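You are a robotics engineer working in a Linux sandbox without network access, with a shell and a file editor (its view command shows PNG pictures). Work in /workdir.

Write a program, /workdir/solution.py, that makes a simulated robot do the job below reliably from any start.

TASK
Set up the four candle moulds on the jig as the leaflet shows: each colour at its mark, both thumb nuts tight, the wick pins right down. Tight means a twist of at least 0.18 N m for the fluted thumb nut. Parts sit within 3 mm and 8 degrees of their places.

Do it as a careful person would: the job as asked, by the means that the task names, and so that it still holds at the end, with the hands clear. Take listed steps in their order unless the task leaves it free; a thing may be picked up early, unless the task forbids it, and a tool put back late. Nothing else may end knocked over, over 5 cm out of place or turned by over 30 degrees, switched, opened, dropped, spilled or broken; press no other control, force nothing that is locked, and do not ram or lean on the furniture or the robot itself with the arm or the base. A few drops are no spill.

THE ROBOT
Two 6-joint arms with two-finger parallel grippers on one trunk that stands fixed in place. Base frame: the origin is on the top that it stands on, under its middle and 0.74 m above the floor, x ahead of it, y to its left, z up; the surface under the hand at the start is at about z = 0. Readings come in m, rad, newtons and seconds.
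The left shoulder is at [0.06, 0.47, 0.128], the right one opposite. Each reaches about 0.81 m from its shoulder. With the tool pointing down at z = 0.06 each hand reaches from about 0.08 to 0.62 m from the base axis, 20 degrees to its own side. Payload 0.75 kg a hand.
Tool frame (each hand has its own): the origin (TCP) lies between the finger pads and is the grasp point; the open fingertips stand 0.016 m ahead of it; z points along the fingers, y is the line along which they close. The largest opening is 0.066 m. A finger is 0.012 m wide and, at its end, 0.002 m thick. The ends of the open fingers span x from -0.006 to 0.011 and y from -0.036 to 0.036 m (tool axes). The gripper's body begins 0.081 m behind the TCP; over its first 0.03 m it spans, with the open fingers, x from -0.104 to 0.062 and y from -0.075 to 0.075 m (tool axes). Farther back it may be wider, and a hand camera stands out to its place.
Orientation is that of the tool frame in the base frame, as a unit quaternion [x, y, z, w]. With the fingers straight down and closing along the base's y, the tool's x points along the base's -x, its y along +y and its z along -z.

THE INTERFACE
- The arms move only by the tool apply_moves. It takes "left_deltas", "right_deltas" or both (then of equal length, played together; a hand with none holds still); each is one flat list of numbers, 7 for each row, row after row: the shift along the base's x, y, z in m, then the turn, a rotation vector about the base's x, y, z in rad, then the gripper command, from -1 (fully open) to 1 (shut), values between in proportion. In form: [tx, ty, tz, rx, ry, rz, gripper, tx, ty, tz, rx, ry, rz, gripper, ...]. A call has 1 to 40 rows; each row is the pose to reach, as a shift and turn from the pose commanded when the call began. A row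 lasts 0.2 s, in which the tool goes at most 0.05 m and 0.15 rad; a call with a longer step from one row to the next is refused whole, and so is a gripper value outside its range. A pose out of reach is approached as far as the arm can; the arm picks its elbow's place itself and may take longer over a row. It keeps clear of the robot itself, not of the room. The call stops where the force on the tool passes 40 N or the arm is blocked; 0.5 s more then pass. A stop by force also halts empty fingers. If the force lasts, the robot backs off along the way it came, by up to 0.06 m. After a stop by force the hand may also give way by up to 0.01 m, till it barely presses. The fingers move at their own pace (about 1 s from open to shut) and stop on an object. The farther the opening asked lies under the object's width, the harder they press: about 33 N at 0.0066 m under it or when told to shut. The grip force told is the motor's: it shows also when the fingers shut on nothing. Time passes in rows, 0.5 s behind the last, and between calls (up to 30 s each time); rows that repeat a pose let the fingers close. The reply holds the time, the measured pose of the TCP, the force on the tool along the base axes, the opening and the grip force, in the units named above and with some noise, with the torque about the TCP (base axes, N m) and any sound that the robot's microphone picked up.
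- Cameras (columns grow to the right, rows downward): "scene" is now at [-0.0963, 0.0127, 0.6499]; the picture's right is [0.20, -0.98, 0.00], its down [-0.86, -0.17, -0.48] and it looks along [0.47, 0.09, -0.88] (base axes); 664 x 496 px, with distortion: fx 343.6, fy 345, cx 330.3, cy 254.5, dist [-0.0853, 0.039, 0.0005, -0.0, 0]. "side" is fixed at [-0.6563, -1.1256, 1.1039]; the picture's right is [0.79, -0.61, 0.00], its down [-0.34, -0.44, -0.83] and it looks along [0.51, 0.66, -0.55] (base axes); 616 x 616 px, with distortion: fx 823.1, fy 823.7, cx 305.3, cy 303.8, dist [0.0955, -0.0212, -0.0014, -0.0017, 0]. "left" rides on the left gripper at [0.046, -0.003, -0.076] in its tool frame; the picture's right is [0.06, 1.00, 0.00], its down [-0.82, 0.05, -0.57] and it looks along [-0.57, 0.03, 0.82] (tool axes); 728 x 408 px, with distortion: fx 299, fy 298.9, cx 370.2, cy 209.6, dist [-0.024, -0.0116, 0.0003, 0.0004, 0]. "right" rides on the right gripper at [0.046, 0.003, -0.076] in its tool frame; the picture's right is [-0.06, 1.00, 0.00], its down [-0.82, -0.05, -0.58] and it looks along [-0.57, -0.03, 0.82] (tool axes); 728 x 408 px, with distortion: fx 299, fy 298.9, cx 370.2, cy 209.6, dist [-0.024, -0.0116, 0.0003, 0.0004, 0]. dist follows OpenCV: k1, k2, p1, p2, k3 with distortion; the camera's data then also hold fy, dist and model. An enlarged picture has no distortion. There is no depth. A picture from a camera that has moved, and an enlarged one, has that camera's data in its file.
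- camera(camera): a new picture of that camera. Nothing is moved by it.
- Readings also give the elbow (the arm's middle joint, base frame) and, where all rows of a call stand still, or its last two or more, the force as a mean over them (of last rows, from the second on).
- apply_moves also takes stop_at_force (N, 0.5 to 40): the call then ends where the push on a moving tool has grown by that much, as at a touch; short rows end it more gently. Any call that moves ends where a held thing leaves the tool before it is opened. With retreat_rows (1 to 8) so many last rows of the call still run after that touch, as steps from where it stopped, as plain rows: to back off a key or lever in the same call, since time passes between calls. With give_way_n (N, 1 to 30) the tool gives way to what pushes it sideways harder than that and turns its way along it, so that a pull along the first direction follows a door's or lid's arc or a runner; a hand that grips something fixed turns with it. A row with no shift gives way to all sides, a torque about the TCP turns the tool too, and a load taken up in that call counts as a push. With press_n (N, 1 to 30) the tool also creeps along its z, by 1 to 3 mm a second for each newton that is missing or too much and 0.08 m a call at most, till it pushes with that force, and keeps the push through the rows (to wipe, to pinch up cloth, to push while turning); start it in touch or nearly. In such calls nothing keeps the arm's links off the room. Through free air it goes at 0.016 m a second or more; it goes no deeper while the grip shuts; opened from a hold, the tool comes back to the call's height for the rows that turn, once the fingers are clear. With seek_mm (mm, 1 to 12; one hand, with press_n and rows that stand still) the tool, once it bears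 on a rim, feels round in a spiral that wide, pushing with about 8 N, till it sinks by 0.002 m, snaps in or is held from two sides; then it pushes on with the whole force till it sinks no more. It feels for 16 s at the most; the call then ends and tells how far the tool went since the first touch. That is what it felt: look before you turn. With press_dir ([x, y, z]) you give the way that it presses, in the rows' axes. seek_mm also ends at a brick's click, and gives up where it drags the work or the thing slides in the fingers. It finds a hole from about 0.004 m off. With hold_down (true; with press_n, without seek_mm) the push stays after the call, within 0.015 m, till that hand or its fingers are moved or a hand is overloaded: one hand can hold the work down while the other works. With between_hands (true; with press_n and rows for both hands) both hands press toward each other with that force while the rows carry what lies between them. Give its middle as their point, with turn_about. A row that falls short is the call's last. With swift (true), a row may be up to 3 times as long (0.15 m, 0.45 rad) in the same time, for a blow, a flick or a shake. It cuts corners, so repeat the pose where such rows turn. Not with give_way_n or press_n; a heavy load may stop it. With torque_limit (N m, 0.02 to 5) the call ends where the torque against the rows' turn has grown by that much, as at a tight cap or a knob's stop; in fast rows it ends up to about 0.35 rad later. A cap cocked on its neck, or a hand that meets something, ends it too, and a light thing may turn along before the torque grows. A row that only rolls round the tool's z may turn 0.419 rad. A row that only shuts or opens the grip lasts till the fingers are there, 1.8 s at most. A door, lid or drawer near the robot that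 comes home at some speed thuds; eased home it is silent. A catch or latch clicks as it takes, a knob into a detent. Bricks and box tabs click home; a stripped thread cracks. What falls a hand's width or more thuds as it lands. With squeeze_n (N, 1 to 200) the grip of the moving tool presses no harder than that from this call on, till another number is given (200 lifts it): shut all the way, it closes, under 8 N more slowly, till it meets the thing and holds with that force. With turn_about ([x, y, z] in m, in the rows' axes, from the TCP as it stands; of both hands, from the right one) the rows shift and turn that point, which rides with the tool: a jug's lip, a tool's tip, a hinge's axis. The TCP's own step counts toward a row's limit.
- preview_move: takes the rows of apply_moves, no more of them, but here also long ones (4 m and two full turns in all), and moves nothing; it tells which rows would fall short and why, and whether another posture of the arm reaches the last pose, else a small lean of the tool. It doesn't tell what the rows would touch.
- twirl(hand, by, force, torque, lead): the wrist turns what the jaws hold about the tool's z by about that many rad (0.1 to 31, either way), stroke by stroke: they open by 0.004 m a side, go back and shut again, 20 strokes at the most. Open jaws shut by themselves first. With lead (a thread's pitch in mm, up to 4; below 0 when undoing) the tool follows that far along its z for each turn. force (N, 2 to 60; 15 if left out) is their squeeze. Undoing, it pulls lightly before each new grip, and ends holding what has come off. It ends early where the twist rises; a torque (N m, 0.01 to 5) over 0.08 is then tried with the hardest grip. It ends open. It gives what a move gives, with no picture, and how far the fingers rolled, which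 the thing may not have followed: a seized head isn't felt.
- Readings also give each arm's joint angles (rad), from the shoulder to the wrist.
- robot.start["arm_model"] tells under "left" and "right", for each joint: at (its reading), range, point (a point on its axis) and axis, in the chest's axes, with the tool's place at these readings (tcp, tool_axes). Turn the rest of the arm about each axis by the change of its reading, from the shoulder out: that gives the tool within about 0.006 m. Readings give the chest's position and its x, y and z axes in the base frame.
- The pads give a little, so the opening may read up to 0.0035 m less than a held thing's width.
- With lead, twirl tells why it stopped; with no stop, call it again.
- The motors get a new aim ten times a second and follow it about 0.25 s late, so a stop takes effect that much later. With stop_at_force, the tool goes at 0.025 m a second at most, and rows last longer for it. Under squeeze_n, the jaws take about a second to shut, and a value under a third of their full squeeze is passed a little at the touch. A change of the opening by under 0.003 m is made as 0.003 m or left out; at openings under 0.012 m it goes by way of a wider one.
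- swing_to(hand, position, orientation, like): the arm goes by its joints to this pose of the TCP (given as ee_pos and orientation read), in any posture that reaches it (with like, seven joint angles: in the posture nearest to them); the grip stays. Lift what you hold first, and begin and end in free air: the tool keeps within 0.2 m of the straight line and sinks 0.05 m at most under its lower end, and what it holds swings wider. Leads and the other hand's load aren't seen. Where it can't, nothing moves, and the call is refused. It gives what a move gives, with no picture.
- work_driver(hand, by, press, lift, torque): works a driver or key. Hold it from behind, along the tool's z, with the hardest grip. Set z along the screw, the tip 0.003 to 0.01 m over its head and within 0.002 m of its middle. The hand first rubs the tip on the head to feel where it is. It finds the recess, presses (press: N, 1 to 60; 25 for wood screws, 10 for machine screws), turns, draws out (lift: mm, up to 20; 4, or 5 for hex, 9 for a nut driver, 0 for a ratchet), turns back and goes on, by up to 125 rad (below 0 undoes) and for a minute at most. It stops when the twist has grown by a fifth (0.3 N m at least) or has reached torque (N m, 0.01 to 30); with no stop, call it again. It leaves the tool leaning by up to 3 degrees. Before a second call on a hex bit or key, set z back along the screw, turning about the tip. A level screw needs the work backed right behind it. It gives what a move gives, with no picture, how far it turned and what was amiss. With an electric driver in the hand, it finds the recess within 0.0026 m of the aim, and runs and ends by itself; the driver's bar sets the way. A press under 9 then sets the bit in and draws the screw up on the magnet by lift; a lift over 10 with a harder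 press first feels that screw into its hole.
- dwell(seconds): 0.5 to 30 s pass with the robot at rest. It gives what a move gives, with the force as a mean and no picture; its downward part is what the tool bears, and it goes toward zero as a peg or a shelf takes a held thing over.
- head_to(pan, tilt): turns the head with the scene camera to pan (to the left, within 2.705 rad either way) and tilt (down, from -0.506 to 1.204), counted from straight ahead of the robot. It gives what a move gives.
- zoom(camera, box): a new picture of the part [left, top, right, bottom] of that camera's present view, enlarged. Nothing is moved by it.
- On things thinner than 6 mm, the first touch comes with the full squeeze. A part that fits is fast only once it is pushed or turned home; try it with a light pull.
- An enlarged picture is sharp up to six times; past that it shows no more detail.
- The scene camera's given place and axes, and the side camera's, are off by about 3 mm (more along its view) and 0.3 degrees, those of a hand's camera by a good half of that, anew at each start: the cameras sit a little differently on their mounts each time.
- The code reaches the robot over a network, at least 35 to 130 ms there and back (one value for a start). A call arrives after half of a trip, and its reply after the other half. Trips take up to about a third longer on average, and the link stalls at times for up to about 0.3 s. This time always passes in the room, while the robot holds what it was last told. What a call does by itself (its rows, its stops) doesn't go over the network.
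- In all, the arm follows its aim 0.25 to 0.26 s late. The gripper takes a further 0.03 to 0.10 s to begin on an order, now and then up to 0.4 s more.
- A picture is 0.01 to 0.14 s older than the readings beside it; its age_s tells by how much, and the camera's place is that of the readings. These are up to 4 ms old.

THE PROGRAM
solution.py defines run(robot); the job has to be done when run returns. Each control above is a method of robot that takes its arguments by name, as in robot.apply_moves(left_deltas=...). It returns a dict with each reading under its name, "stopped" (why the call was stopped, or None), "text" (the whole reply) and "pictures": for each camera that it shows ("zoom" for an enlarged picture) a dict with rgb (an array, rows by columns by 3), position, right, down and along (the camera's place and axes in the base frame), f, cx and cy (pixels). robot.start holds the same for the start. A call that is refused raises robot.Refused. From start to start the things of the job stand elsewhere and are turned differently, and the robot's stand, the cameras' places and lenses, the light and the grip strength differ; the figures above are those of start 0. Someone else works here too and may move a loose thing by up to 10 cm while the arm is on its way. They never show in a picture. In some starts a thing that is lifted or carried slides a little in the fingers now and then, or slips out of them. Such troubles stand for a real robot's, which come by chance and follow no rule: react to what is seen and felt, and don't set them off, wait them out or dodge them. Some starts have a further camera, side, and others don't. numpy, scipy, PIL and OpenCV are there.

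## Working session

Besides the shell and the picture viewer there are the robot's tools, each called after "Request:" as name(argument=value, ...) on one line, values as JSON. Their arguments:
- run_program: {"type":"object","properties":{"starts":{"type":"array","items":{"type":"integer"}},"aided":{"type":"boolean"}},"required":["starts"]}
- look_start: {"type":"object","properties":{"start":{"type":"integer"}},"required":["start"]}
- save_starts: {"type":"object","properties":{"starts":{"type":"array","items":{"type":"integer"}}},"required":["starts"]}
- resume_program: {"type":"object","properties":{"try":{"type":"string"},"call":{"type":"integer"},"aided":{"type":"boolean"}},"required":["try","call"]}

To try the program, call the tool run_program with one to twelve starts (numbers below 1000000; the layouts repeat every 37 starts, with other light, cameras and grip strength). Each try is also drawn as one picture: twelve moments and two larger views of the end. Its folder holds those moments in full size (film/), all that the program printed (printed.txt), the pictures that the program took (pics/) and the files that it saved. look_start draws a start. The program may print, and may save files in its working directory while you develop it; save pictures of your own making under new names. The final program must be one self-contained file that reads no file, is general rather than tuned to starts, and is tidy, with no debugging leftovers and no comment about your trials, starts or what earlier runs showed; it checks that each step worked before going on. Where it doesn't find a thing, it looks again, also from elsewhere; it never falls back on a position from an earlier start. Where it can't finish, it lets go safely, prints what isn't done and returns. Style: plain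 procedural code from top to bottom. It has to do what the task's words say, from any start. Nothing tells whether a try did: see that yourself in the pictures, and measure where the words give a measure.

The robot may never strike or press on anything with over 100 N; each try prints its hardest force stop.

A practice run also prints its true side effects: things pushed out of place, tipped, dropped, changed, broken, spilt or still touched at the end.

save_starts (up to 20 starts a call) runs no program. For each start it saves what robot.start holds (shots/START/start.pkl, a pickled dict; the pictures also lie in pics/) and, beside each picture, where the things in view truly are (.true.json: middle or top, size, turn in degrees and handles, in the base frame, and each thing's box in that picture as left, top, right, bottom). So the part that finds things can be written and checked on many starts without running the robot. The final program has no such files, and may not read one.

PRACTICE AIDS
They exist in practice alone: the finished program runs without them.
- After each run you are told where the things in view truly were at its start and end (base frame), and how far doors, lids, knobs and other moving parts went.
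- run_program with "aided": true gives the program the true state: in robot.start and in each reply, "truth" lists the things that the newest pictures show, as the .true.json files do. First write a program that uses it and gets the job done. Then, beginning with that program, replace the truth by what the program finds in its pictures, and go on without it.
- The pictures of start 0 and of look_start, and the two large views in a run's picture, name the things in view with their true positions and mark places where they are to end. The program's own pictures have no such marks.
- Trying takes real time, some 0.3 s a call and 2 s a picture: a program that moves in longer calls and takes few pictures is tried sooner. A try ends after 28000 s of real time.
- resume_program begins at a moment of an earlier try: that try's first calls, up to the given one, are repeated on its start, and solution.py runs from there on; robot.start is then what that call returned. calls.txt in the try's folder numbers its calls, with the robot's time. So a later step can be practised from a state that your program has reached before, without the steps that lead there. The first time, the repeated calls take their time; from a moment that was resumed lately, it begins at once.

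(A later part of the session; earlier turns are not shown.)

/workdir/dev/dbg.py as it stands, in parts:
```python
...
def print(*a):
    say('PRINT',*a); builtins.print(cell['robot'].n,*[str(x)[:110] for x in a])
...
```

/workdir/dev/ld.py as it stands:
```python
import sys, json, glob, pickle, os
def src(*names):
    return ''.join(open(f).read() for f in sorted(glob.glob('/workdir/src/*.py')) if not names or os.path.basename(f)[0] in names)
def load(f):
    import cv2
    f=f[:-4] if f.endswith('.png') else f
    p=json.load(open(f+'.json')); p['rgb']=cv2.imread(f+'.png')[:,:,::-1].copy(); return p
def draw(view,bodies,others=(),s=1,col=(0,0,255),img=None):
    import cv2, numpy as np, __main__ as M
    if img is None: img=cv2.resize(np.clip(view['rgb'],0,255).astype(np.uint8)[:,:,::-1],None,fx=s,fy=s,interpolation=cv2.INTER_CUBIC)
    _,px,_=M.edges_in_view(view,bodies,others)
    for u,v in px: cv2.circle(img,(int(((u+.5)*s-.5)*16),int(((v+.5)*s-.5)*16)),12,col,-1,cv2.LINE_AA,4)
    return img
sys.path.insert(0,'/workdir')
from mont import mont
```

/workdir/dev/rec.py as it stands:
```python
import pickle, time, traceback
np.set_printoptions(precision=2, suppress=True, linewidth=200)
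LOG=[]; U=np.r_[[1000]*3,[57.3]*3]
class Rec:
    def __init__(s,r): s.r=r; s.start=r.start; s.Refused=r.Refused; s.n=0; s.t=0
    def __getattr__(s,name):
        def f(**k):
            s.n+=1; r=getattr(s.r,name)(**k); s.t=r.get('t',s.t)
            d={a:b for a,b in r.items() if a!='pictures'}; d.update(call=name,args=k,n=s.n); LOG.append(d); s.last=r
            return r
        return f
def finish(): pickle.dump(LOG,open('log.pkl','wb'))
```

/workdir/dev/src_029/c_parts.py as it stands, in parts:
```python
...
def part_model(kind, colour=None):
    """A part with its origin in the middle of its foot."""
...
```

```bash
cd /workdir/dev; sed -i 's/\b_drive\b/_drive2/g' fake.py; sed -n 28,80p fake.py; timeout 400 python3 fake.py 3 2>&1 | grep -E '=====|Error|Trouble|TROUBLE|All four|Not done|twist' | cut -c1-160 | tail -40
```

```text
    def dwell(s,**k): return s.reply()
WANT={}; HOLD=[0.0286]
_drive2=drive
def drive(hand,path,*a,**k): WANT[hand]=path[-1]; return _drive2(hand,path,*a,**k)
_roll=roll_to
def roll_to(hand,angle,*a,**k): WANT[hand]=np.r_[arms[hand]['q'][:5],angle]; _roll(hand,angle,*a,**k)
_take=take
def take(hand,part,grip): HOLD[0]=grip['width']; return _take(hand,part,grip)
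def survey():
    for h in HANDS: park(h)
    if not places:
        c,P,Q=pickle.load(open(f'/tmp/sv{S}.pkl','rb')); cell.update(c); cell['plain']={'rgb':np.zeros(1)}; parts[:]=P; places[:]=Q
        for p in parts:
            p['stopovers']=p['mishaps']=0
            if p['kind']=='pin': p['pose']=make_pose([*p['pose'][:2,3],0.0045])
        for pl in places:
            if pl['kind']=='pin': pl['pose'][2,3]=0.022
def find_nut(hand,part,place): part['pose']=place['pose'].copy(); return 0.0012
snap=lambda h:None; look_at=lambda *a,**k:None; check_held=lambda *a,**k:.9; take_bearings=lambda *a,**k:.9; sits=lambda *a,**k:True; panorama=lambda:None; find_fingers=lambda *a:True
fit_edges=lambda *a,**k:(np.eye(4),.9,np.eye(6)*1e-6)
run(Fake()); OUT.close(); os.system('tail -n 5 out.txt | cut -c1-200')
KeyError: 'hunts'
  7    10 PRINT KeyError('hunts')
7 KeyError('hunts')
```

```bash
cd /workdir/dev; python3 - <<'E'
s=open('fake.py').read()
s=s.replace("p['stopovers']=p['mishaps']=0","p['stopovers']=p['mishaps']=p['hunts']=0; p['last seen']=None; p['model']=part_model(p['kind'],p['colour'])")
s=s.replace("fit_edges=lambda","high_side=lambda *a:None; look_ahead=lambda *a:True\nfit_edges=lambda")
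open('fake.py','w').write(s)
E
timeout 500 python3 fake.py 3 > /tmp/dry.txt 2>&1; tail -12 /tmp/dry.txt | cut -c1-200; grep -E '=====|Error|TROUBLE|All four|Not done|borne' /tmp/dry/out.txt | cut -c1-160 | tail -40
```

```text
38 Trouble: the left arm was stopped: it does not follow.
41 Trouble: the left arm was stopped: it does not follow.
44 Trouble: the left arm was stopped: it does not follow.
47 Trouble: the left arm was stopped: it does not follow.
50 Trouble: the left arm was stopped: it does not follow.
53 Trouble: the left arm was stopped: it does not follow.
56 Trouble: the left arm was stopped: it does not follow.
59 Trouble: the left arm was stopped: it does not follow.
62 Trouble: the left arm was stopped: it does not follow.
65 Trouble: the left arm was stopped: it does not follow.
65 Not done: pink seal, teal seal, yellow seal, purple seal, pink tube, teal tube, yellow tube, purple tube, pink
t 101
  7    10 ===== pink seal -> pink seal left 1.47 tilt 16.00 cant 0.00 head -90.00 20.00 at [  39.52 -120.62    0.  ] to [244.07  78.3   16.  ]
  8    14 TROUBLE None
 11    18 TROUBLE None
 11    18 ===== pink seal -> pink seal left 1.47 tilt 16.00 cant 0.00 head -90.00 20.00 at [  39.52 -120.62    0.  ] to [244.07  78.3   16.  ]
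 14    23 TROUBLE None
 17    27 TROUBLE None
 17    27 ===== pink seal -> pink seal left 1.47 tilt 16.00 cant 0.00 head -90.00 20.00 at [  39.52 -120.62    0.  ] to [244.07  78.3   16.  ]
 20    32 TROUBLE None
 23    37 TROUBLE None
 23    37 ===== pink seal -> pink seal left 1.47 tilt 16.00 cant 0.00 head -90.00 20.00 at [  39.52 -120.62    0.  ] to [244.07  78.3   16.  ]
 26    41 TROUBLE None
 29    46 TROUBLE None
 29    46 ===== pink seal -> pink seal left 1.47 tilt 16.00 cant 0.00 head -90.00 20.00 at [  39.52 -120.62    0.  ] to [244.07  78.3   16.  ]
 32    50 TROUBLE None
 35    55 TROUBLE None
 35    55 ===== pink seal -> pink seal left 1.47 tilt 16.00 cant 0.00 head -90.00 20.00 at [  39.52 -120.62    0.  ] to [244.07  78.3   16.  ]
 38    60 TROUBLE None
 41    64 TROUBLE None
 41    64 ===== pink seal -> pink seal left 1.47 tilt 16.00 cant 0.00 head -90.00 20.00 at [  39.52 -120.62    0.  ] to [244.07  78.3   16.  ]
 44    69 TROUBLE None
 47    73 TROUBLE None
 47    73 ===== pink seal -> pink seal left 1.47 tilt 16.00 cant 0.00 head -90.00 20.00 at [  39.52 -120.62    0.  ] to [244.07  78.3   16.  ]
 50    78 TROUBLE None
 53    83 TROUBLE None
 53    83 ===== pink seal -> pink seal left 1.47 tilt 16.00 cant 0.00 head -90.00 20.00 at [  39.52 -120.62    0.  ] to [244.07  78.3   16.  ]
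 56    87 TROUBLE None
 59    92 TROUBLE None
 59    92 ===== pink seal -> pink seal left 1.47 tilt 16.00 cant 0.00 head -90.00 20.00 at [  39.52 -120.62    0.  ] to [244.07  78.3   16.  ]
 62    96 TROUBLE None
 65   101 TROUBLE None
 65   101 PRINT Not done: pink seal, teal seal, yellow seal, purple seal, pink tube, teal tube, yellow tube, purple tube, pink cap, teal cap, yellow cap, purple
```

```bash
cd /workdir/dev; sed -i 's/^high_side=lambda/strays=lambda *a:False; high_side=lambda/' fake.py; timeout 500 python3 fake.py 3 > /tmp/dry.txt 2>&1; tail -8 /tmp/dry.txt | cut -c1-200; grep -E '=====|Error|TROUBLE|All four|Not done|borne' /tmp/dry/out.txt | cut -c1-130 | tail -32; md5sum ../solution.py
```

```text
511   840 push_home True
513   841 set_fingers right 30.60 w 30.60 N 0.00 moved [ 0.  0.  0. -0. -0.  0.]
515   848 travel right [ 270. -470.  300.] off [0. 0. 0. 0. 0. 0.] q [ 0.   -0.46  1.78  0.    1.83  0.  ]
515   848 PRINT All four moulds are set up.
370 The left nut has borne a twist of 0.33 N m.
448 The right nut has borne a twist of 0.33 N m.
515 All four moulds are set up.
t 848
  7    10 ===== pink seal -> pink seal left 1.47 tilt 16.00 cant 0.00 head -90.00 20.00 at [  39.52 -120.62    0.  ] to [244.07  7
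 34    59 ===== teal seal -> teal seal right 2.30 tilt 16.00 cant 0.00 head -94.17 20.00 at [ 287.66 -298.38    0.  ] to [243.88 -
 65   123 ===== yellow seal -> yellow seal left 1.58 tilt 16.00 cant 0.00 head -3.81 20.00 at [571.36 335.87   0.  ] to [243.71 -8
 88   159 ===== purple seal -> table left 5.48 tilt -0.00 cant 0.00 head -48.41 20.00 at [405.56 249.47   0.  ] to [115.  45.   0.
100   179 ===== purple seal -> purple seal right 0.43 tilt 8.00 cant 0.00 head 90.00 20.00 at [115.  45.  -0.] to [ 243.52 -177.7 
126   220 ===== pink tube -> pink tube left 0.03 tilt -0.00 cant 0.00 head -75.00 56.50 at [173.06 166.73   0.  ] to [244.07  78.3
141   241 ===== teal tube -> teal tube left 0.29 tilt -0.00 cant 0.00 head -84.79 50.60 at [244.66 213.21   0.  ] to [243.88 -11.7
157   263 ===== yellow tube -> yellow tube left 2.78 tilt 16.00 cant 0.00 head -143.40 54.60 at [204.25 294.53   0.  ] to [243.71 
174   289 ===== purple tube -> table left 5.10 tilt -0.00 cant 0.00 head -32.95 55.60 at [294.42 389.67   0.  ] to [115.   0.   0.
188   312 ===== purple tube -> purple tube right 0.07 tilt -0.00 cant 0.00 head 90.00 55.60 at [115.   0.  -0.] to [ 243.52 -177.7
208   349 ===== pink cap -> pink cap left 2.84 tilt 16.00 cant 0.00 head -45.00 59.70 at [462.42  26.83   0.  ] to [244.07  78.3  
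224   372 ===== teal cap -> teal cap left 1.02 tilt 8.00 cant 0.00 head -46.46 53.80 at [400.71 162.11   0.  ] to [243.88 -11.7   
239   392 ===== yellow cap -> yellow cap right 0.57 tilt -0.00 cant 0.00 head -7.55 57.80 at [ 430.08 -488.09    0.  ] to [243.71 
256   419 ===== purple cap -> purple cap right 0.66 tilt -0.00 cant 0.00 head 86.08 58.80 at [ 453.   -138.46    0.  ] to [ 243.52
272   445 ===== bar -> left bar right 1.61 tilt 8.00 cant 0.00 head 106.21 32.00 at [ 339.29 -113.76    0.  ] to [243.97  33.3  10
288   468 ===== bar -> right bar right 3.00 tilt 16.00 cant 0.00 head 75.90 32.00 at [383.    46.96   0.  ] to [ 243.62 -132.7   1
305   496 ===== nut -> left nut right 1.56 tilt 8.00 cant 0.00 head 93.18 40.80 at [ 438.23 -235.09    0.  ] to [243.97  33.3  111
370   600 PRINT The left nut has borne a twist of 0.33 N m.
370   600 ===== nut -> right nut right 0.08 tilt -0.00 cant 0.00 head 59.27 40.80 at [ 350.6  -230.07    0.  ] to [ 243.62 -132.7 
448   729 PRINT The right nut has borne a twist of 0.33 N m.
451   742 ===== pin -> pink pin right 8.41 tilt 24.00 cant 0.00 head 15.00 29.60 at [ 379.91 -421.42    4.5 ] to [244.07  78.3   2
467   767 ===== pin -> teal pin right 3.69 tilt 8.00 cant 0.00 head 45.00 29.60 at [ 380.25 -381.05    4.5 ] to [243.88 -11.7   22
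484   794 ===== pin -> yellow pin right 2.50 tilt -0.00 cant 0.00 head 60.00 29.60 at [ 380.7  -301.18    4.5 ] to [243.71 -87.7  
499   817 ===== pin -> purple pin right 2.47 tilt -0.00 cant 0.00 head 15.00 29.60 at [ 380.79 -341.07    4.5 ] to [ 243.52 -177.7
515   848 PRINT All four moulds are set up.
318e979fc61b631cbabf4aba301ea257  ../solution.py
```

Request:
run_program(starts=[20,21,22,23,24,25,26,27,28,29,30,31])

```text
start 20: the program ran to its end; ended at 1360 s after 1005 calls; force stops 0; side effects: none; picture: runs/029_start20/film.png
truly, at the start (base frame, m): round mould seal middle [0.36, -0.188, 0.004], turned 160.0 degrees; round mould tube middle [0.511, 0.161, 0.035], turned -79.0 degrees; round centring cap middle [0.267, 0.319, 0.012], turned -29.0 degrees; wick pin middle [0.426, -0.201, 0.058], turned -90.0 degrees; square mould seal middle [0.108, -0.228, 0.004], turned -147.0 degrees; square mould tube middle [0.502, 0.341, 0.035], turned -18.0 degrees; square centring cap middle [0.443, 0.273, 0.012], turned -6.0 degrees; wick pin middle [0.426, -0.241, 0.058], turned -90.0 degrees; hexagonal mould seal middle [0.357, 0.479, 0.004], turned 105.0 degrees; hexagonal mould tube middle [0.424, 0.195, 0.035], turned -131.0 degrees; hexagonal centring cap middle [0.18, 0.111, 0.012], turned -132.0 degrees; wick pin middle [0.426, -0.281, 0.058], turned -90.0 degrees; octagonal mould seal middle [0.355, 0.39, 0.004], turned 166.0 degrees; octagonal mould tube middle [0.149, 0.359, 0.035], turned 135.0 degrees; octagonal centring cap middle [0.343, -0.327, 0.012], turned -168.0 degrees; wick pin middle [0.426, -0.321, 0.058], turned -90.0 degrees
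truly, at the end (base frame, m): round mould seal middle [0.291, 0.177, 0.02], turned -125.0 degrees; round mould tube middle [0.29, 0.177, 0.059], turned 26.0 degrees; round centring cap middle [0.29, 0.177, 0.1], turned -44.0 degrees; wick pin middle [0.291, 0.177, 0.076], turned -59.0 degrees; square mould seal middle [0.29, 0.088, 0.02], turned 0.0 degrees; square mould tube middle [0.29, 0.088, 0.059], turned -90.0 degrees; square centring cap middle [0.291, 0.088, 0.099], turned -90.0 degrees; wick pin middle [0.29, -0.078, 0.076], turned -30.0 degrees; hexagonal mould seal middle [0.29, 0.012, 0.02], turned 29.0 degrees; hexagonal mould tube middle [0.29, 0.012, 0.059], turned -150.0 degrees; hexagonal centring cap middle [0.29, 0.012, 0.1], turned -90.0 degrees; wick pin middle [0.29, 0.012, 0.076], turned -46.0 degrees; octagonal mould seal middle [0.29, -0.078, 0.02], turned 45.0 degrees; octagonal mould tube middle [0.29, -0.078, 0.059], turned -90.0 degrees; octagonal centring cap middle [0.29, -0.078, 0.099], turned -90.0 degrees; wick pin middle [0.291, 0.089, 0.076], turned -163.0 degrees
The right nut has borne a twist of 0.31 N m.
Trouble: the nut is not where it was.
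The left nut has borne a twist of 0.31 N m.
All four moulds are set up.

start 21: the program ran to its end; ended at 1366 s after 1010 calls; force stops 0; side effects: none; picture: runs/029_start21/film.png
truly, at the start (base frame, m): round mould seal middle [0.301, -0.327, 0.004], turned -96.0 degrees; round mould tube middle [0.559, 0.385, 0.035], turned 47.0 degrees; round centring cap middle [0.45, 0.352, 0.012], turned 114.0 degrees; wick pin middle [0.426, -0.251, 0.058], turned -90.0 degrees; square mould seal middle [0.5, -0.194, 0.004], turned -122.0 degrees; square mould tube middle [0.214, 0.461, 0.035], turned -138.0 degrees; square centring cap middle [0.113, 0.165, 0.012], turned -24.0 degrees; wick pin middle [0.426, -0.291, 0.058], turned -90.0 degrees; hexagonal mould seal middle [0.37, 0.129, 0.004], turned 166.0 degrees; hexagonal mould tube middle [0.272, 0.266, 0.035], turned -124.0 degrees; hexagonal centring cap middle [0.569, -0.346, 0.012], turned -53.0 degrees; wick pin middle [0.426, -0.331, 0.058], turned -90.0 degrees; octagonal mould seal middle [0.18, 0.079, 0.004], turned 9.0 degrees; octagonal mould tube middle [0.091, 0.268, 0.035], turned -90.0 degrees; octagonal centring cap middle [0.285, -0.223, 0.012], turned 99.0 degrees; wick pin middle [0.426, -0.371, 0.058], turned -90.0 degrees
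truly, at the end (base frame, m): round mould seal middle [0.29, 0.127, 0.02], turned -7.0 degrees; round mould tube middle [0.29, 0.127, 0.059], turned 4.0 degrees; round centring cap middle [0.29, 0.127, 0.1], turned 70.0 degrees; wick pin middle [0.29, -0.128, 0.076], turned -30.0 degrees; square mould seal middle [0.29, 0.038, 0.02], turned -90.0 degrees; square mould tube middle [0.29, 0.038, 0.059], turned -90.0 degrees; square centring cap middle [0.29, 0.038, 0.099], turned 0.0 degrees; wick pin middle [0.29, -0.037, 0.076], turned -44.0 degrees; hexagonal mould seal middle [0.291, -0.038, 0.02], turned 149.0 degrees; hexagonal mould tube middle [0.29, -0.038, 0.059], turned -151.0 degrees; hexagonal centring cap middle [0.29, -0.038, 0.1], turned -32.0 degrees; wick pin middle [0.291, 0.038, 0.076], turned -29.0 degrees; octagonal mould seal middle [0.29, -0.128, 0.02], turned 2.0 degrees; octagonal mould tube middle [0.29, -0.128, 0.059], turned -90.0 degrees; octagonal centring cap middle [0.29, -0.128, 0.099], turned 90.0 degrees; wick pin middle [0.291, 0.127, 0.076], turned -31.0 degrees
The right nut has borne a twist of 0.32 N m.
The left nut has borne a twist of 0.31 N m.
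All four moulds are set up.

start 22: the program ran to its end; ended at 1520 s after 1071 calls; force stops 0; side effects: none; picture: runs/029_start22/film.png
truly, at the start (base frame, m): round mould seal middle [0.259, -0.427, 0.004], turned 28.0 degrees; round mould tube middle [0.385, 0.118, 0.035], turned -51.0 degrees; round centring cap middle [0.171, 0.151, 0.012], turned 21.0 degrees; wick pin middle [0.426, -0.251, 0.058], turned -90.0 degrees; square mould seal middle [0.166, -0.003, 0.004], turned 3.0 degrees; square mould tube middle [0.254, 0.348, 0.035], turned -27.0 degrees; square centring cap middle [0.154, 0.073, 0.012], turned -80.0 degrees; wick pin middle [0.426, -0.291, 0.058], turned -90.0 degrees; hexagonal mould seal middle [0.522, 0.216, 0.004], turned 29.0 degrees; hexagonal mould tube middle [0.483, 0.125, 0.035], turned 3.0 degrees; hexagonal centring cap middle [0.354, -0.337, 0.012], turned 61.0 degrees; wick pin middle [0.426, -0.331, 0.058], turned -90.0 degrees; octagonal mould seal middle [0.375, 0.282, 0.004], turned -177.0 degrees; octagonal mould tube middle [0.35, 0.392, 0.035], turned 154.0 degrees; octagonal centring cap middle [0.336, -0.244, 0.012], turned 84.0 degrees; wick pin middle [0.426, -0.371, 0.058], turned -90.0 degrees
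truly, at the end (base frame, m): round mould seal middle [0.29, 0.128, 0.02], turned 121.0 degrees; round mould tube middle [0.29, 0.128, 0.059], turned -81.0 degrees; round centring cap middle [0.29, 0.128, 0.1], turned 35.0 degrees; wick pin middle [0.291, -0.038, 0.076], turned -61.0 degrees; square mould seal middle [0.29, 0.038, 0.02], turned 0.0 degrees; square mould tube middle [0.29, 0.038, 0.059], turned -90.0 degrees; square centring cap middle [0.29, 0.038, 0.099], turned -90.0 degrees; wick pin middle [0.29, -0.128, 0.076], turned -33.0 degrees; hexagonal mould seal middle [0.29, -0.038, 0.02], turned -30.0 degrees; hexagonal mould tube middle [0.29, -0.038, 0.059], turned 30.0 degrees; hexagonal centring cap middle [0.291, -0.038, 0.1], turned -30.0 degrees; wick pin middle [0.29, 0.037, 0.075], turned -30.0 degrees; octagonal mould seal middle [0.29, -0.128, 0.02], turned 90.0 degrees; octagonal mould tube middle [0.29, -0.128, 0.059], turned 90.0 degrees; octagonal centring cap middle [0.29, -0.128, 0.099], turned 90.0 degrees; wick pin middle [0.29, 0.128, 0.076], turned 105.0 degrees
The right nut has borne a twist of 0.31 N m.
The left nut has borne a twist of 0.32 N m.
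All four moulds are set up.

start 23: the program ran to its end; ended at 1564 s after 1151 calls; force stops 0; side effects: none; picture: runs/029_start23/film.png
truly, at the start (base frame, m): round mould seal middle [0.316, -0.417, 0.004], turned -42.0 degrees; round mould tube middle [0.377, 0.42, 0.035], turned 170.0 degrees; round centring cap middle [0.257, 0.254, 0.012], turned -99.0 degrees; wick pin middle [0.426, -0.251, 0.058], turned -90.0 degrees; square mould seal middle [0.066, -0.157, 0.004], turned 52.0 degrees; square mould tube middle [0.382, 0.322, 0.035], turned 67.0 degrees; square centring cap middle [0.234, 0.36, 0.012], turned 75.0 degrees; wick pin middle [0.426, -0.291, 0.058], turned -90.0 degrees; hexagonal mould seal middle [0.494, 0.353, 0.004], turned -146.0 degrees; hexagonal mould tube middle [0.164, 0.024, 0.035], turned 83.0 degrees; hexagonal centring cap middle [0.153, -0.104, 0.012], turned 107.0 degrees; wick pin middle [0.426, -0.331, 0.058], turned -90.0 degrees; octagonal mould seal middle [0.094, 0.11, 0.004], turned -120.0 degrees; octagonal mould tube middle [0.4, 0.166, 0.035], turned 81.0 degrees; octagonal centring cap middle [0.304, -0.325, 0.012], turned 99.0 degrees; wick pin middle [0.426, -0.371, 0.058], turned -90.0 degrees
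truly, at the end (base frame, m): round mould seal middle [0.29, 0.127, 0.02], turned -14.0 degrees; round mould tube middle [0.291, 0.128, 0.059], turned 108.0 degrees; round centring cap middle [0.291, 0.128, 0.099], turned -114.0 degrees; wick pin middle [0.289, -0.128, 0.076], turned -29.0 degrees; square mould seal middle [0.29, 0.037, 0.02], turned -90.0 degrees; square mould tube middle [0.29, 0.038, 0.059], turned 0.0 degrees; square centring cap middle [0.29, 0.038, 0.099], turned 0.0 degrees; wick pin middle [0.29, -0.037, 0.076], turned -72.0 degrees; hexagonal mould seal middle [0.29, -0.038, 0.02], turned 150.0 degrees; hexagonal mould tube middle [0.29, -0.039, 0.059], turned 90.0 degrees; hexagonal centring cap middle [0.29, -0.038, 0.099], turned 90.0 degrees; wick pin middle [0.291, 0.038, 0.076], turned -31.0 degrees; octagonal mould seal middle [0.29, -0.128, 0.02], turned -135.0 degrees; octagonal mould tube middle [0.29, -0.128, 0.059], turned 45.0 degrees; octagonal centring cap middle [0.29, -0.127, 0.1], turned 90.0 degrees; wick pin middle [0.291, 0.128, 0.076], turned 149.0 degrees
The right nut has borne a twist of 0.34 N m.
Trouble: the right arm was stopped: stopped in row 1 (right hand): the held thing left the tool; the commanded pose is now the measured one.
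Trouble: the nut has slipped out of the fingers.
The left nut has borne a twist of 0.30 N m.
Trouble: the right arm was stopped: stopped in row 2 (right hand): the held thing left the tool; the commanded pose is now the measured one.
Trouble: the pin has slipped out of the fingers.
All four moulds are set up.

start 24: the program ran to its end; ended at 1233 s after 961 calls; force stops 0; side effects: none; picture: runs/029_start24/film.png
truly, at the start (base frame, m): round mould seal middle [0.125, -0.223, 0.004], turned 24.0 degrees; round mould tube middle [0.408, 0.254, 0.035], turned 13.0 degrees; round centring cap middle [0.096, 0.04, 0.012], turned 1.0 degrees; wick pin middle [0.426, -0.351, 0.058], turned -90.0 degrees; square mould seal middle [0.529, -0.385, 0.004], turned -6.0 degrees; square mould tube middle [0.541, 0.184, 0.035], turned 24.0 degrees; square centring cap middle [0.197, 0.041, 0.012], turned -34.0 degrees; wick pin middle [0.426, -0.391, 0.058], turned -90.0 degrees; hexagonal mould seal middle [0.456, 0.108, 0.004], turned -137.0 degrees; hexagonal mould tube middle [0.441, 0.346, 0.035], turned 87.0 degrees; hexagonal centring cap middle [0.13, -0.056, 0.012], turned -173.0 degrees; wick pin middle [0.426, -0.431, 0.058], turned -90.0 degrees; octagonal mould seal middle [0.302, 0.248, 0.004], turned -164.0 degrees; octagonal mould tube middle [0.49, -0.038, 0.035], turned 175.0 degrees; octagonal centring cap middle [0.521, -0.227, 0.012], turned -27.0 degrees; wick pin middle [0.426, -0.471, 0.058], turned -90.0 degrees
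truly, at the end (base frame, m): round mould seal middle [0.29, 0.028, 0.02], turned 57.0 degrees; round mould tube middle [0.29, 0.028, 0.059], turned -17.0 degrees; round centring cap middle [0.291, 0.028, 0.1], turned 61.0 degrees; wick pin middle [0.29, -0.227, 0.076], turned -15.0 degrees; square mould seal middle [0.29, -0.062, 0.02], turned -1.0 degrees; square mould tube middle [0.29, -0.062, 0.059], turned 0.0 degrees; square centring cap middle [0.291, -0.061, 0.099], turned -90.0 degrees; wick pin middle [0.29, -0.137, 0.076], turned -57.0 degrees; hexagonal mould seal middle [0.29, -0.138, 0.02], turned -150.0 degrees; hexagonal mould tube middle [0.29, -0.138, 0.059], turned 30.0 degrees; hexagonal centring cap middle [0.29, -0.137, 0.1], turned 150.0 degrees; wick pin middle [0.291, -0.061, 0.076], turned -45.0 degrees; octagonal mould seal middle [0.29, -0.228, 0.02], turned 45.0 degrees; octagonal mould tube middle [0.29, -0.228, 0.059], turned 180.0 degrees; octagonal centring cap middle [0.29, -0.227, 0.099], turned -135.0 degrees; wick pin middle [0.291, 0.028, 0.076], turned -15.0 degrees
The left nut has borne a twist of 0.32 N m.
Trouble: the nut is not where it was.
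The right nut has borne a twist of 0.30 N m.
All four moulds are set up.

start 25: the program ran to its end; ended at 1395 s after 976 calls; force stops 0; side effects: none; picture: runs/029_start25/film.png
truly, at the start (base frame, m): round mould seal middle [0.264, -0.434, 0.004], turned 123.0 degrees; round mould tube middle [0.367, 0.183, 0.035], turned -111.0 degrees; round centring cap middle [0.006, 0.304, 0.012], turned 10.0 degrees; wick pin middle [0.376, -0.201, 0.058], turned -90.0 degrees; square mould seal middle [0.271, -0.345, 0.004], turned -9.0 degrees; square mould tube middle [0.404, 0.474, 0.035], turned -108.0 degrees; square centring cap middle [0.389, 0.339, 0.012], turned 52.0 degrees; wick pin middle [0.376, -0.241, 0.058], turned -90.0 degrees; hexagonal mould seal middle [0.214, 0.486, 0.004], turned 120.0 degrees; hexagonal mould tube middle [0.151, 0.07, 0.035], turned 150.0 degrees; hexagonal centring cap middle [0.169, -0.268, 0.012], turned 64.0 degrees; wick pin middle [0.376, -0.281, 0.058], turned -90.0 degrees; octagonal mould seal middle [0.453, 0.25, 0.004], turned 168.0 degrees; octagonal mould tube middle [0.099, 0.249, 0.035], turned 69.0 degrees; octagonal centring cap middle [0.111, -0.031, 0.012], turned -175.0 degrees; wick pin middle [0.376, -0.321, 0.058], turned -90.0 degrees
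truly, at the end (base frame, m): round mould seal middle [0.24, 0.177, 0.02], turned 91.0 degrees; round mould tube middle [0.24, 0.177, 0.059], turned -126.0 degrees; round centring cap middle [0.241, 0.177, 0.099], turned 55.0 degrees; wick pin middle [0.241, 0.177, 0.076], turned -55.0 degrees; square mould seal middle [0.24, 0.088, 0.02], turned -180.0 degrees; square mould tube middle [0.24, 0.088, 0.059], turned 180.0 degrees; square centring cap middle [0.24, 0.087, 0.1], turned 0.0 degrees; wick pin middle [0.24, -0.078, 0.076], turned -30.0 degrees; hexagonal mould seal middle [0.24, 0.012, 0.02], turned -149.0 degrees; hexagonal mould tube middle [0.24, 0.012, 0.059], turned 150.0 degrees; hexagonal centring cap middle [0.241, 0.012, 0.1], turned 90.0 degrees; wick pin middle [0.241, 0.013, 0.076], turned -45.0 degrees; octagonal mould seal middle [0.24, -0.079, 0.02], turned 0.0 degrees; octagonal mould tube middle [0.24, -0.078, 0.059], turned 180.0 degrees; octagonal centring cap middle [0.24, -0.078, 0.099], turned 135.0 degrees; wick pin middle [0.24, 0.088, 0.076], turned -30.0 degrees
The right nut has borne a twist of 0.31 N m.
The left nut has borne a twist of 0.32 N m.
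All four moulds are set up.

start 26: the program ran to its end; ended at 1482 s after 1063 calls; force stops 0; side effects: none; picture: runs/029_start26/film.png
truly, at the start (base frame, m): round mould seal middle [0.076, -0.208, 0.004], turned -146.0 degrees; round mould tube middle [0.492, 0.151, 0.035], turned 64.0 degrees; round centring cap middle [0.393, 0.127, 0.012], turned -120.0 degrees; wick pin middle [0.426, -0.251, 0.058], turned -90.0 degrees; square mould seal middle [0.483, -0.221, 0.004], turned -165.0 degrees; square mould tube middle [0.524, 0.417, 0.035], turned -91.0 degrees; square centring cap middle [0.406, 0.35, 0.012], turned 9.0 degrees; wick pin middle [0.426, -0.291, 0.058], turned -90.0 degrees; hexagonal mould seal middle [0.138, 0.294, 0.004], turned -27.0 degrees; hexagonal mould tube middle [0.125, 0.031, 0.035], turned 159.0 degrees; hexagonal centring cap middle [0.169, -0.108, 0.012], turned 83.0 degrees; wick pin middle [0.426, -0.331, 0.058], turned -90.0 degrees; octagonal mould seal middle [0.303, 0.24, 0.004], turned -114.0 degrees; octagonal mould tube middle [0.423, 0.263, 0.035], turned 105.0 degrees; octagonal centring cap middle [0.202, 0.025, 0.012], turned 174.0 degrees; wick pin middle [0.426, -0.371, 0.058], turned -90.0 degrees
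truly, at the end (base frame, m): round mould seal middle [0.29, 0.128, 0.02], turned -127.0 degrees; round mould tube middle [0.29, 0.128, 0.059], turned 64.0 degrees; round centring cap middle [0.29, 0.128, 0.1], turned -129.0 degrees; wick pin middle [0.29, -0.038, 0.076], turned 135.0 degrees; square mould seal middle [0.29, 0.038, 0.02], turned 90.0 degrees; square mould tube middle [0.29, 0.038, 0.059], turned 180.0 degrees; square centring cap middle [0.291, 0.038, 0.099], turned -90.0 degrees; wick pin middle [0.291, -0.127, 0.076], turned -30.0 degrees; hexagonal mould seal middle [0.29, -0.037, 0.02], turned 90.0 degrees; hexagonal mould tube middle [0.29, -0.038, 0.059], turned 150.0 degrees; hexagonal centring cap middle [0.291, -0.038, 0.1], turned 90.0 degrees; wick pin middle [0.291, 0.039, 0.076], turned -29.0 degrees; octagonal mould seal middle [0.29, -0.128, 0.02], turned 135.0 degrees; octagonal mould tube middle [0.29, -0.128, 0.059], turned 45.0 degrees; octagonal centring cap middle [0.29, -0.128, 0.099], turned -134.0 degrees; wick pin middle [0.29, 0.128, 0.076], turned -15.0 degrees
The right nut has borne a twist of 0.31 N m.
The left nut has borne a twist of 0.32 N m.
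All four moulds are set up.

start 27: the program ran to its end; ended at 1414 s after 1004 calls; force stops 0; side effects: none; picture: runs/029_start27/film.png
truly, at the start (base frame, m): round mould seal middle [0.288, -0.145, 0.004], turned 52.0 degrees; round mould tube middle [0.389, 0.357, 0.035], turned 76.0 degrees; round centring cap middle [0.256, 0.483, 0.012], turned -113.0 degrees; wick pin middle [0.426, -0.151, 0.058], turned -90.0 degrees; square mould seal middle [0.505, -0.114, 0.004], turned 149.0 degrees; square mould tube middle [0.562, 0.435, 0.035], turned 2.0 degrees; square centring cap middle [0.494, 0.49, 0.012], turned -156.0 degrees; wick pin middle [0.426, -0.191, 0.058], turned -90.0 degrees; hexagonal mould seal middle [0.458, 0.281, 0.004], turned 84.0 degrees; hexagonal mould tube middle [0.138, -0.01, 0.035], turned 9.0 degrees; hexagonal centring cap middle [0.18, -0.293, 0.012], turned 177.0 degrees; wick pin middle [0.426, -0.231, 0.058], turned -90.0 degrees; octagonal mould seal middle [0.151, 0.242, 0.004], turned 61.0 degrees; octagonal mould tube middle [0.268, 0.337, 0.035], turned -58.0 degrees; octagonal centring cap middle [0.562, -0.29, 0.012], turned 109.0 degrees; wick pin middle [0.426, -0.271, 0.058], turned -90.0 degrees
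truly, at the end (base frame, m): round mould seal middle [0.291, 0.228, 0.02], turned 59.0 degrees; round mould tube middle [0.291, 0.228, 0.059], turned 31.0 degrees; round centring cap middle [0.291, 0.227, 0.099], turned -172.0 degrees; wick pin middle [0.291, -0.028, 0.076], turned -45.0 degrees; square mould seal middle [0.289, 0.137, 0.02], turned 0.0 degrees; square mould tube middle [0.29, 0.138, 0.059], turned -90.0 degrees; square centring cap middle [0.291, 0.138, 0.099], turned 90.0 degrees; wick pin middle [0.291, 0.063, 0.076], turned -46.0 degrees; hexagonal mould seal middle [0.29, 0.061, 0.02], turned 30.0 degrees; hexagonal mould tube middle [0.29, 0.062, 0.059], turned 30.0 degrees; hexagonal centring cap middle [0.29, 0.062, 0.099], turned 89.0 degrees; wick pin middle [0.291, 0.138, 0.076], turned -180.0 degrees; octagonal mould seal middle [0.29, -0.028, 0.02], turned 45.0 degrees; octagonal mould tube middle [0.29, -0.028, 0.059], turned -135.0 degrees; octagonal centring cap middle [0.29, -0.028, 0.1], turned 135.0 degrees; wick pin middle [0.291, 0.227, 0.076], turned 134.0 degrees
The left nut has borne a twist of 0.30 N m.
The right nut has borne a twist of 0.31 N m.
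All four moulds are set up.

start 28: the program ran to its end; ended at 1391 s after 1014 calls; force stops 0; side effects: none; picture: runs/029_start28/film.png
truly, at the start (base frame, m): round mould seal middle [0.126, -0.204, 0.004], turned -108.0 degrees; round mould tube middle [0.383, 0.21, 0.035], turned 15.0 degrees; round centring cap middle [0.259, 0.406, 0.012], turned 116.0 degrees; wick pin middle [0.376, -0.101, 0.058], turned -90.0 degrees; square mould seal middle [0.467, -0.119, 0.004], turned -88.0 degrees; square mould tube middle [0.361, 0.52, 0.035], turned -18.0 degrees; square centring cap middle [0.111, 0.163, 0.012], turned 101.0 degrees; wick pin middle [0.376, -0.141, 0.058], turned -90.0 degrees; hexagonal mould seal middle [0.284, 0.5, 0.004], turned -97.0 degrees; hexagonal mould tube middle [0.385, 0.045, 0.035], turned -145.0 degrees; hexagonal centring cap middle [0.254, -0.091, 0.012], turned -104.0 degrees; wick pin middle [0.376, -0.181, 0.058], turned -90.0 degrees; octagonal mould seal middle [0.462, 0.543, 0.004], turned 66.0 degrees; octagonal mould tube middle [0.38, 0.286, 0.035], turned 92.0 degrees; octagonal centring cap middle [0.035, 0.104, 0.012], turned 134.0 degrees; wick pin middle [0.376, -0.221, 0.058], turned -90.0 degrees
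truly, at the end (base frame, m): round mould seal middle [0.241, 0.278, 0.02], turned -64.0 degrees; round mould tube middle [0.24, 0.278, 0.059], turned 2.0 degrees; round centring cap middle [0.241, 0.277, 0.1], turned 89.0 degrees; wick pin middle [0.241, 0.277, 0.076], turned -102.0 degrees; square mould seal middle [0.24, 0.189, 0.02], turned -180.0 degrees; square mould tube middle [0.24, 0.188, 0.059], turned -90.0 degrees; square centring cap middle [0.241, 0.188, 0.099], turned 90.0 degrees; wick pin middle [0.241, 0.023, 0.076], turned -45.0 degrees; hexagonal mould seal middle [0.24, 0.111, 0.02], turned -150.0 degrees; hexagonal mould tube middle [0.24, 0.112, 0.059], turned -150.0 degrees; hexagonal centring cap middle [0.24, 0.112, 0.1], turned -90.0 degrees; wick pin middle [0.24, 0.112, 0.076], turned -45.0 degrees; octagonal mould seal middle [0.24, 0.022, 0.02], turned -90.0 degrees; octagonal mould tube middle [0.24, 0.022, 0.059], turned 45.0 degrees; octagonal centring cap middle [0.241, 0.022, 0.099], turned 135.0 degrees; wick pin middle [0.241, 0.187, 0.076], turned -45.0 degrees
Trouble: the purple tube is not where it was.
The left nut has borne a twist of 0.31 N m.
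The right nut has borne a twist of 0.32 N m.
All four moulds are set up.

start 29: the program ran to its end; ended at 1733 s after 1212 calls; force stops 0; side effects: none; picture: runs/029_start29/film.png
truly, at the start (base frame, m): round mould seal middle [0.415, -0.184, 0.004], turned 33.0 degrees; round mould tube middle [0.152, -0.023, 0.035], turned 142.0 degrees; round centring cap middle [0.109, 0.069, 0.012], turned 160.0 degrees; wick pin middle [0.426, -0.251, 0.058], turned -90.0 degrees; square mould seal middle [0.179, -0.106, 0.004], turned -63.0 degrees; square mould tube middle [0.513, 0.101, 0.035], turned -4.0 degrees; square centring cap middle [0.383, 0.217, 0.012], turned -133.0 degrees; wick pin middle [0.426, -0.291, 0.058], turned -90.0 degrees; hexagonal mould seal middle [0.416, 0.384, 0.004], turned 115.0 degrees; hexagonal mould tube middle [0.466, 0.195, 0.035], turned 178.0 degrees; hexagonal centring cap middle [0.169, -0.221, 0.012], turned 143.0 degrees; wick pin middle [0.426, -0.331, 0.058], turned -90.0 degrees; octagonal mould seal middle [0.227, 0.232, 0.004], turned 60.0 degrees; octagonal mould tube middle [0.453, 0.259, 0.035], turned 179.0 degrees; octagonal centring cap middle [0.51, 0.007, 0.012], turned -11.0 degrees; wick pin middle [0.426, -0.371, 0.058], turned -90.0 degrees
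truly, at the end (base frame, m): round mould seal middle [0.291, 0.128, 0.02], turned 30.0 degrees; round mould tube middle [0.29, 0.128, 0.059], turned 162.0 degrees; round centring cap middle [0.29, 0.128, 0.1], turned -169.0 degrees; wick pin middle [0.29, -0.128, 0.076], turned -30.0 degrees; square mould seal middle [0.29, 0.038, 0.02], turned 0.0 degrees; square mould tube middle [0.29, 0.038, 0.059], turned -90.0 degrees; square centring cap middle [0.291, 0.038, 0.099], turned 180.0 degrees; wick pin middle [0.291, -0.038, 0.076], turned -45.0 degrees; hexagonal mould seal middle [0.29, -0.038, 0.02], turned 90.0 degrees; hexagonal mould tube middle [0.29, -0.038, 0.059], turned -150.0 degrees; hexagonal centring cap middle [0.291, -0.038, 0.099], turned 150.0 degrees; wick pin middle [0.291, 0.039, 0.076], turned -30.0 degrees; octagonal mould seal middle [0.29, -0.128, 0.02], turned 90.0 degrees; octagonal mould tube middle [0.29, -0.128, 0.059], turned 135.0 degrees; octagonal centring cap middle [0.29, -0.128, 0.099], turned 44.0 degrees; wick pin middle [0.29, 0.128, 0.076], turned -15.0 degrees
Trouble: the teal tube is not where it was.
Trouble: the purple cap does not sit in its place.
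The right nut has borne a twist of 0.31 N m.
Trouble: the right arm was stopped: stopped in row 8 (right hand): the held thing left the tool; the commanded pose is now the measured one.
Trouble: the nut has slipped out of the fingers.
The left nut has borne a twist of 0.31 N m.
All four moulds are set up.

start 30: the program ran to its end; ended at 1478 s after 1057 calls; force stops 0; side effects: none; picture: runs/029_start30/film.png
truly, at the start (base frame, m): round mould seal middle [0.458, -0.377, 0.004], turned 116.0 degrees; round mould tube middle [0.472, 0.025, 0.035], turned 55.0 degrees; round centring cap middle [0.265, 0.336, 0.012], turned -180.0 degrees; wick pin middle [0.426, -0.151, 0.058], turned -90.0 degrees; square mould seal middle [0.248, -0.217, 0.004], turned 170.0 degrees; square mould tube middle [0.505, 0.294, 0.035], turned -84.0 degrees; square centring cap middle [0.182, 0.573, 0.012], turned 148.0 degrees; wick pin middle [0.426, -0.191, 0.058], turned -90.0 degrees; hexagonal mould seal middle [0.538, 0.359, 0.004], turned -88.0 degrees; hexagonal mould tube middle [0.518, 0.227, 0.035], turned -1.0 degrees; hexagonal centring cap middle [0.197, -0.028, 0.012], turned 171.0 degrees; wick pin middle [0.426, -0.231, 0.058], turned -90.0 degrees; octagonal mould seal middle [0.425, 0.418, 0.004], turned -146.0 degrees; octagonal mould tube middle [0.262, 0.419, 0.035], turned 64.0 degrees; octagonal centring cap middle [0.183, -0.132, 0.012], turned 22.0 degrees; wick pin middle [0.426, -0.271, 0.058], turned -90.0 degrees
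truly, at the end (base frame, m): round mould seal middle [0.29, 0.228, 0.02], turned 166.0 degrees; round mould tube middle [0.29, 0.228, 0.059], turned 54.0 degrees; round centring cap middle [0.291, 0.228, 0.1], turned 165.0 degrees; wick pin middle [0.289, -0.028, 0.076], turned -45.0 degrees; square mould seal middle [0.29, 0.138, 0.02], turned 0.0 degrees; square mould tube middle [0.291, 0.138, 0.059], turned -90.0 degrees; square centring cap middle [0.291, 0.138, 0.099], turned 0.0 degrees; wick pin middle [0.291, 0.062, 0.076], turned -44.0 degrees; hexagonal mould seal middle [0.29, 0.062, 0.02], turned -150.0 degrees; hexagonal mould tube middle [0.29, 0.062, 0.059], turned -150.0 degrees; hexagonal centring cap middle [0.29, 0.061, 0.1], turned 150.0 degrees; wick pin middle [0.291, 0.138, 0.076], turned -165.0 degrees; octagonal mould seal middle [0.29, -0.028, 0.02], turned 135.0 degrees; octagonal mould tube middle [0.29, -0.028, 0.059], turned 179.0 degrees; octagonal centring cap middle [0.29, -0.028, 0.099], turned 44.0 degrees; wick pin middle [0.291, 0.228, 0.076], turned -44.0 degrees
Trouble: the pink seal is not where it was.
The right nut has borne a twist of 0.31 N m.
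The left nut has borne a twist of 0.31 N m.
All four moulds are set up.

start 31: the program ran to its end; ended at 1353 s after 1009 calls; force stops 0; side effects: none; picture: runs/029_start31/film.png
truly, at the start (base frame, m): round mould seal middle [0.276, -0.274, 0.004], turned -3.0 degrees; round mould tube middle [0.101, 0.042, 0.035], turned -13.0 degrees; round centring cap middle [0.458, 0.098, 0.012], turned -93.0 degrees; wick pin middle [0.376, -0.251, 0.058], turned -90.0 degrees; square mould seal middle [0.11, -0.076, 0.004], turned -88.0 degrees; square mould tube middle [0.466, 0.226, 0.035], turned 66.0 degrees; square centring cap middle [0.335, 0.412, 0.012], turned 46.0 degrees; wick pin middle [0.376, -0.291, 0.058], turned -90.0 degrees; hexagonal mould seal middle [0.121, 0.151, 0.004], turned -12.0 degrees; hexagonal mould tube middle [0.283, 0.244, 0.035], turned 29.0 degrees; hexagonal centring cap middle [0.438, -0.432, 0.012], turned -4.0 degrees; wick pin middle [0.376, -0.331, 0.058], turned -90.0 degrees; octagonal mould seal middle [0.173, 0.295, 0.004], turned 119.0 degrees; octagonal mould tube middle [0.387, 0.223, 0.035], turned -64.0 degrees; octagonal centring cap middle [0.121, -0.166, 0.012], turned 8.0 degrees; wick pin middle [0.376, -0.371, 0.058], turned -90.0 degrees
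truly, at the end (base frame, m): round mould seal middle [0.24, 0.127, 0.02], turned 31.0 degrees; round mould tube middle [0.24, 0.128, 0.059], turned 16.0 degrees; round centring cap middle [0.241, 0.128, 0.099], turned 42.0 degrees; wick pin middle [0.241, 0.127, 0.076], turned -59.0 degrees; square mould seal middle [0.24, 0.038, 0.02], turned -90.0 degrees; square mould tube middle [0.24, 0.038, 0.059], turned 0.0 degrees; square centring cap middle [0.24, 0.038, 0.099], turned 0.0 degrees; wick pin middle [0.24, -0.038, 0.076], turned -47.0 degrees; hexagonal mould seal middle [0.24, -0.039, 0.02], turned 29.0 degrees; hexagonal mould tube middle [0.24, -0.038, 0.059], turned 30.0 degrees; hexagonal centring cap middle [0.24, -0.038, 0.1], turned 90.0 degrees; wick pin middle [0.241, -0.128, 0.076], turned -31.0 degrees; octagonal mould seal middle [0.24, -0.128, 0.02], turned 45.0 degrees; octagonal mould tube middle [0.24, -0.128, 0.059], turned -135.0 degrees; octagonal centring cap middle [0.24, -0.128, 0.099], turned -45.0 degrees; wick pin middle [0.24, 0.039, 0.076], turned -32.0 degrees
The left nut has borne a twist of 0.32 N m.
The right nut has borne a twist of 0.30 N m.
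All four moulds are set up.
```

```bash
cd /workdir; ls runs/029_start20 runs/029_start20/film; ls runs/029_start20/pics | sort -n | tail -24; python3 -c "
from PIL import Image
print(Image.open('runs/029_start20/film.png').size)"
```

```text
runs/029_start20:
calls.txt
film
film.png
pics
printed.txt
solution.py

runs/029_start20/film:
00_0s.png
01_59s.png
02_116s.png
03_172s.png
04_273s.png
05_379s.png
06_571s.png
07_738s.png
08_897s.png
09_1049s.png
10_1264s.png
11_1360s.png
1041_right.json
1041_right.png
1045_right.json
1045_right.png
1049_scene.json
1049_scene.png
1050_zoom.json
1050_zoom.png
1051_zoom.json
1051_zoom.png
1052_zoom.json
1052_zoom.png
1053_zoom.json
1053_zoom.png
1054_zoom.json
1054_zoom.png
1055_zoom.json
1055_zoom.png
1056_zoom.json
1056_zoom.png
1057_zoom.json
1057_zoom.png
1058_zoom.json
1058_zoom.png
(1280, 1000)
```

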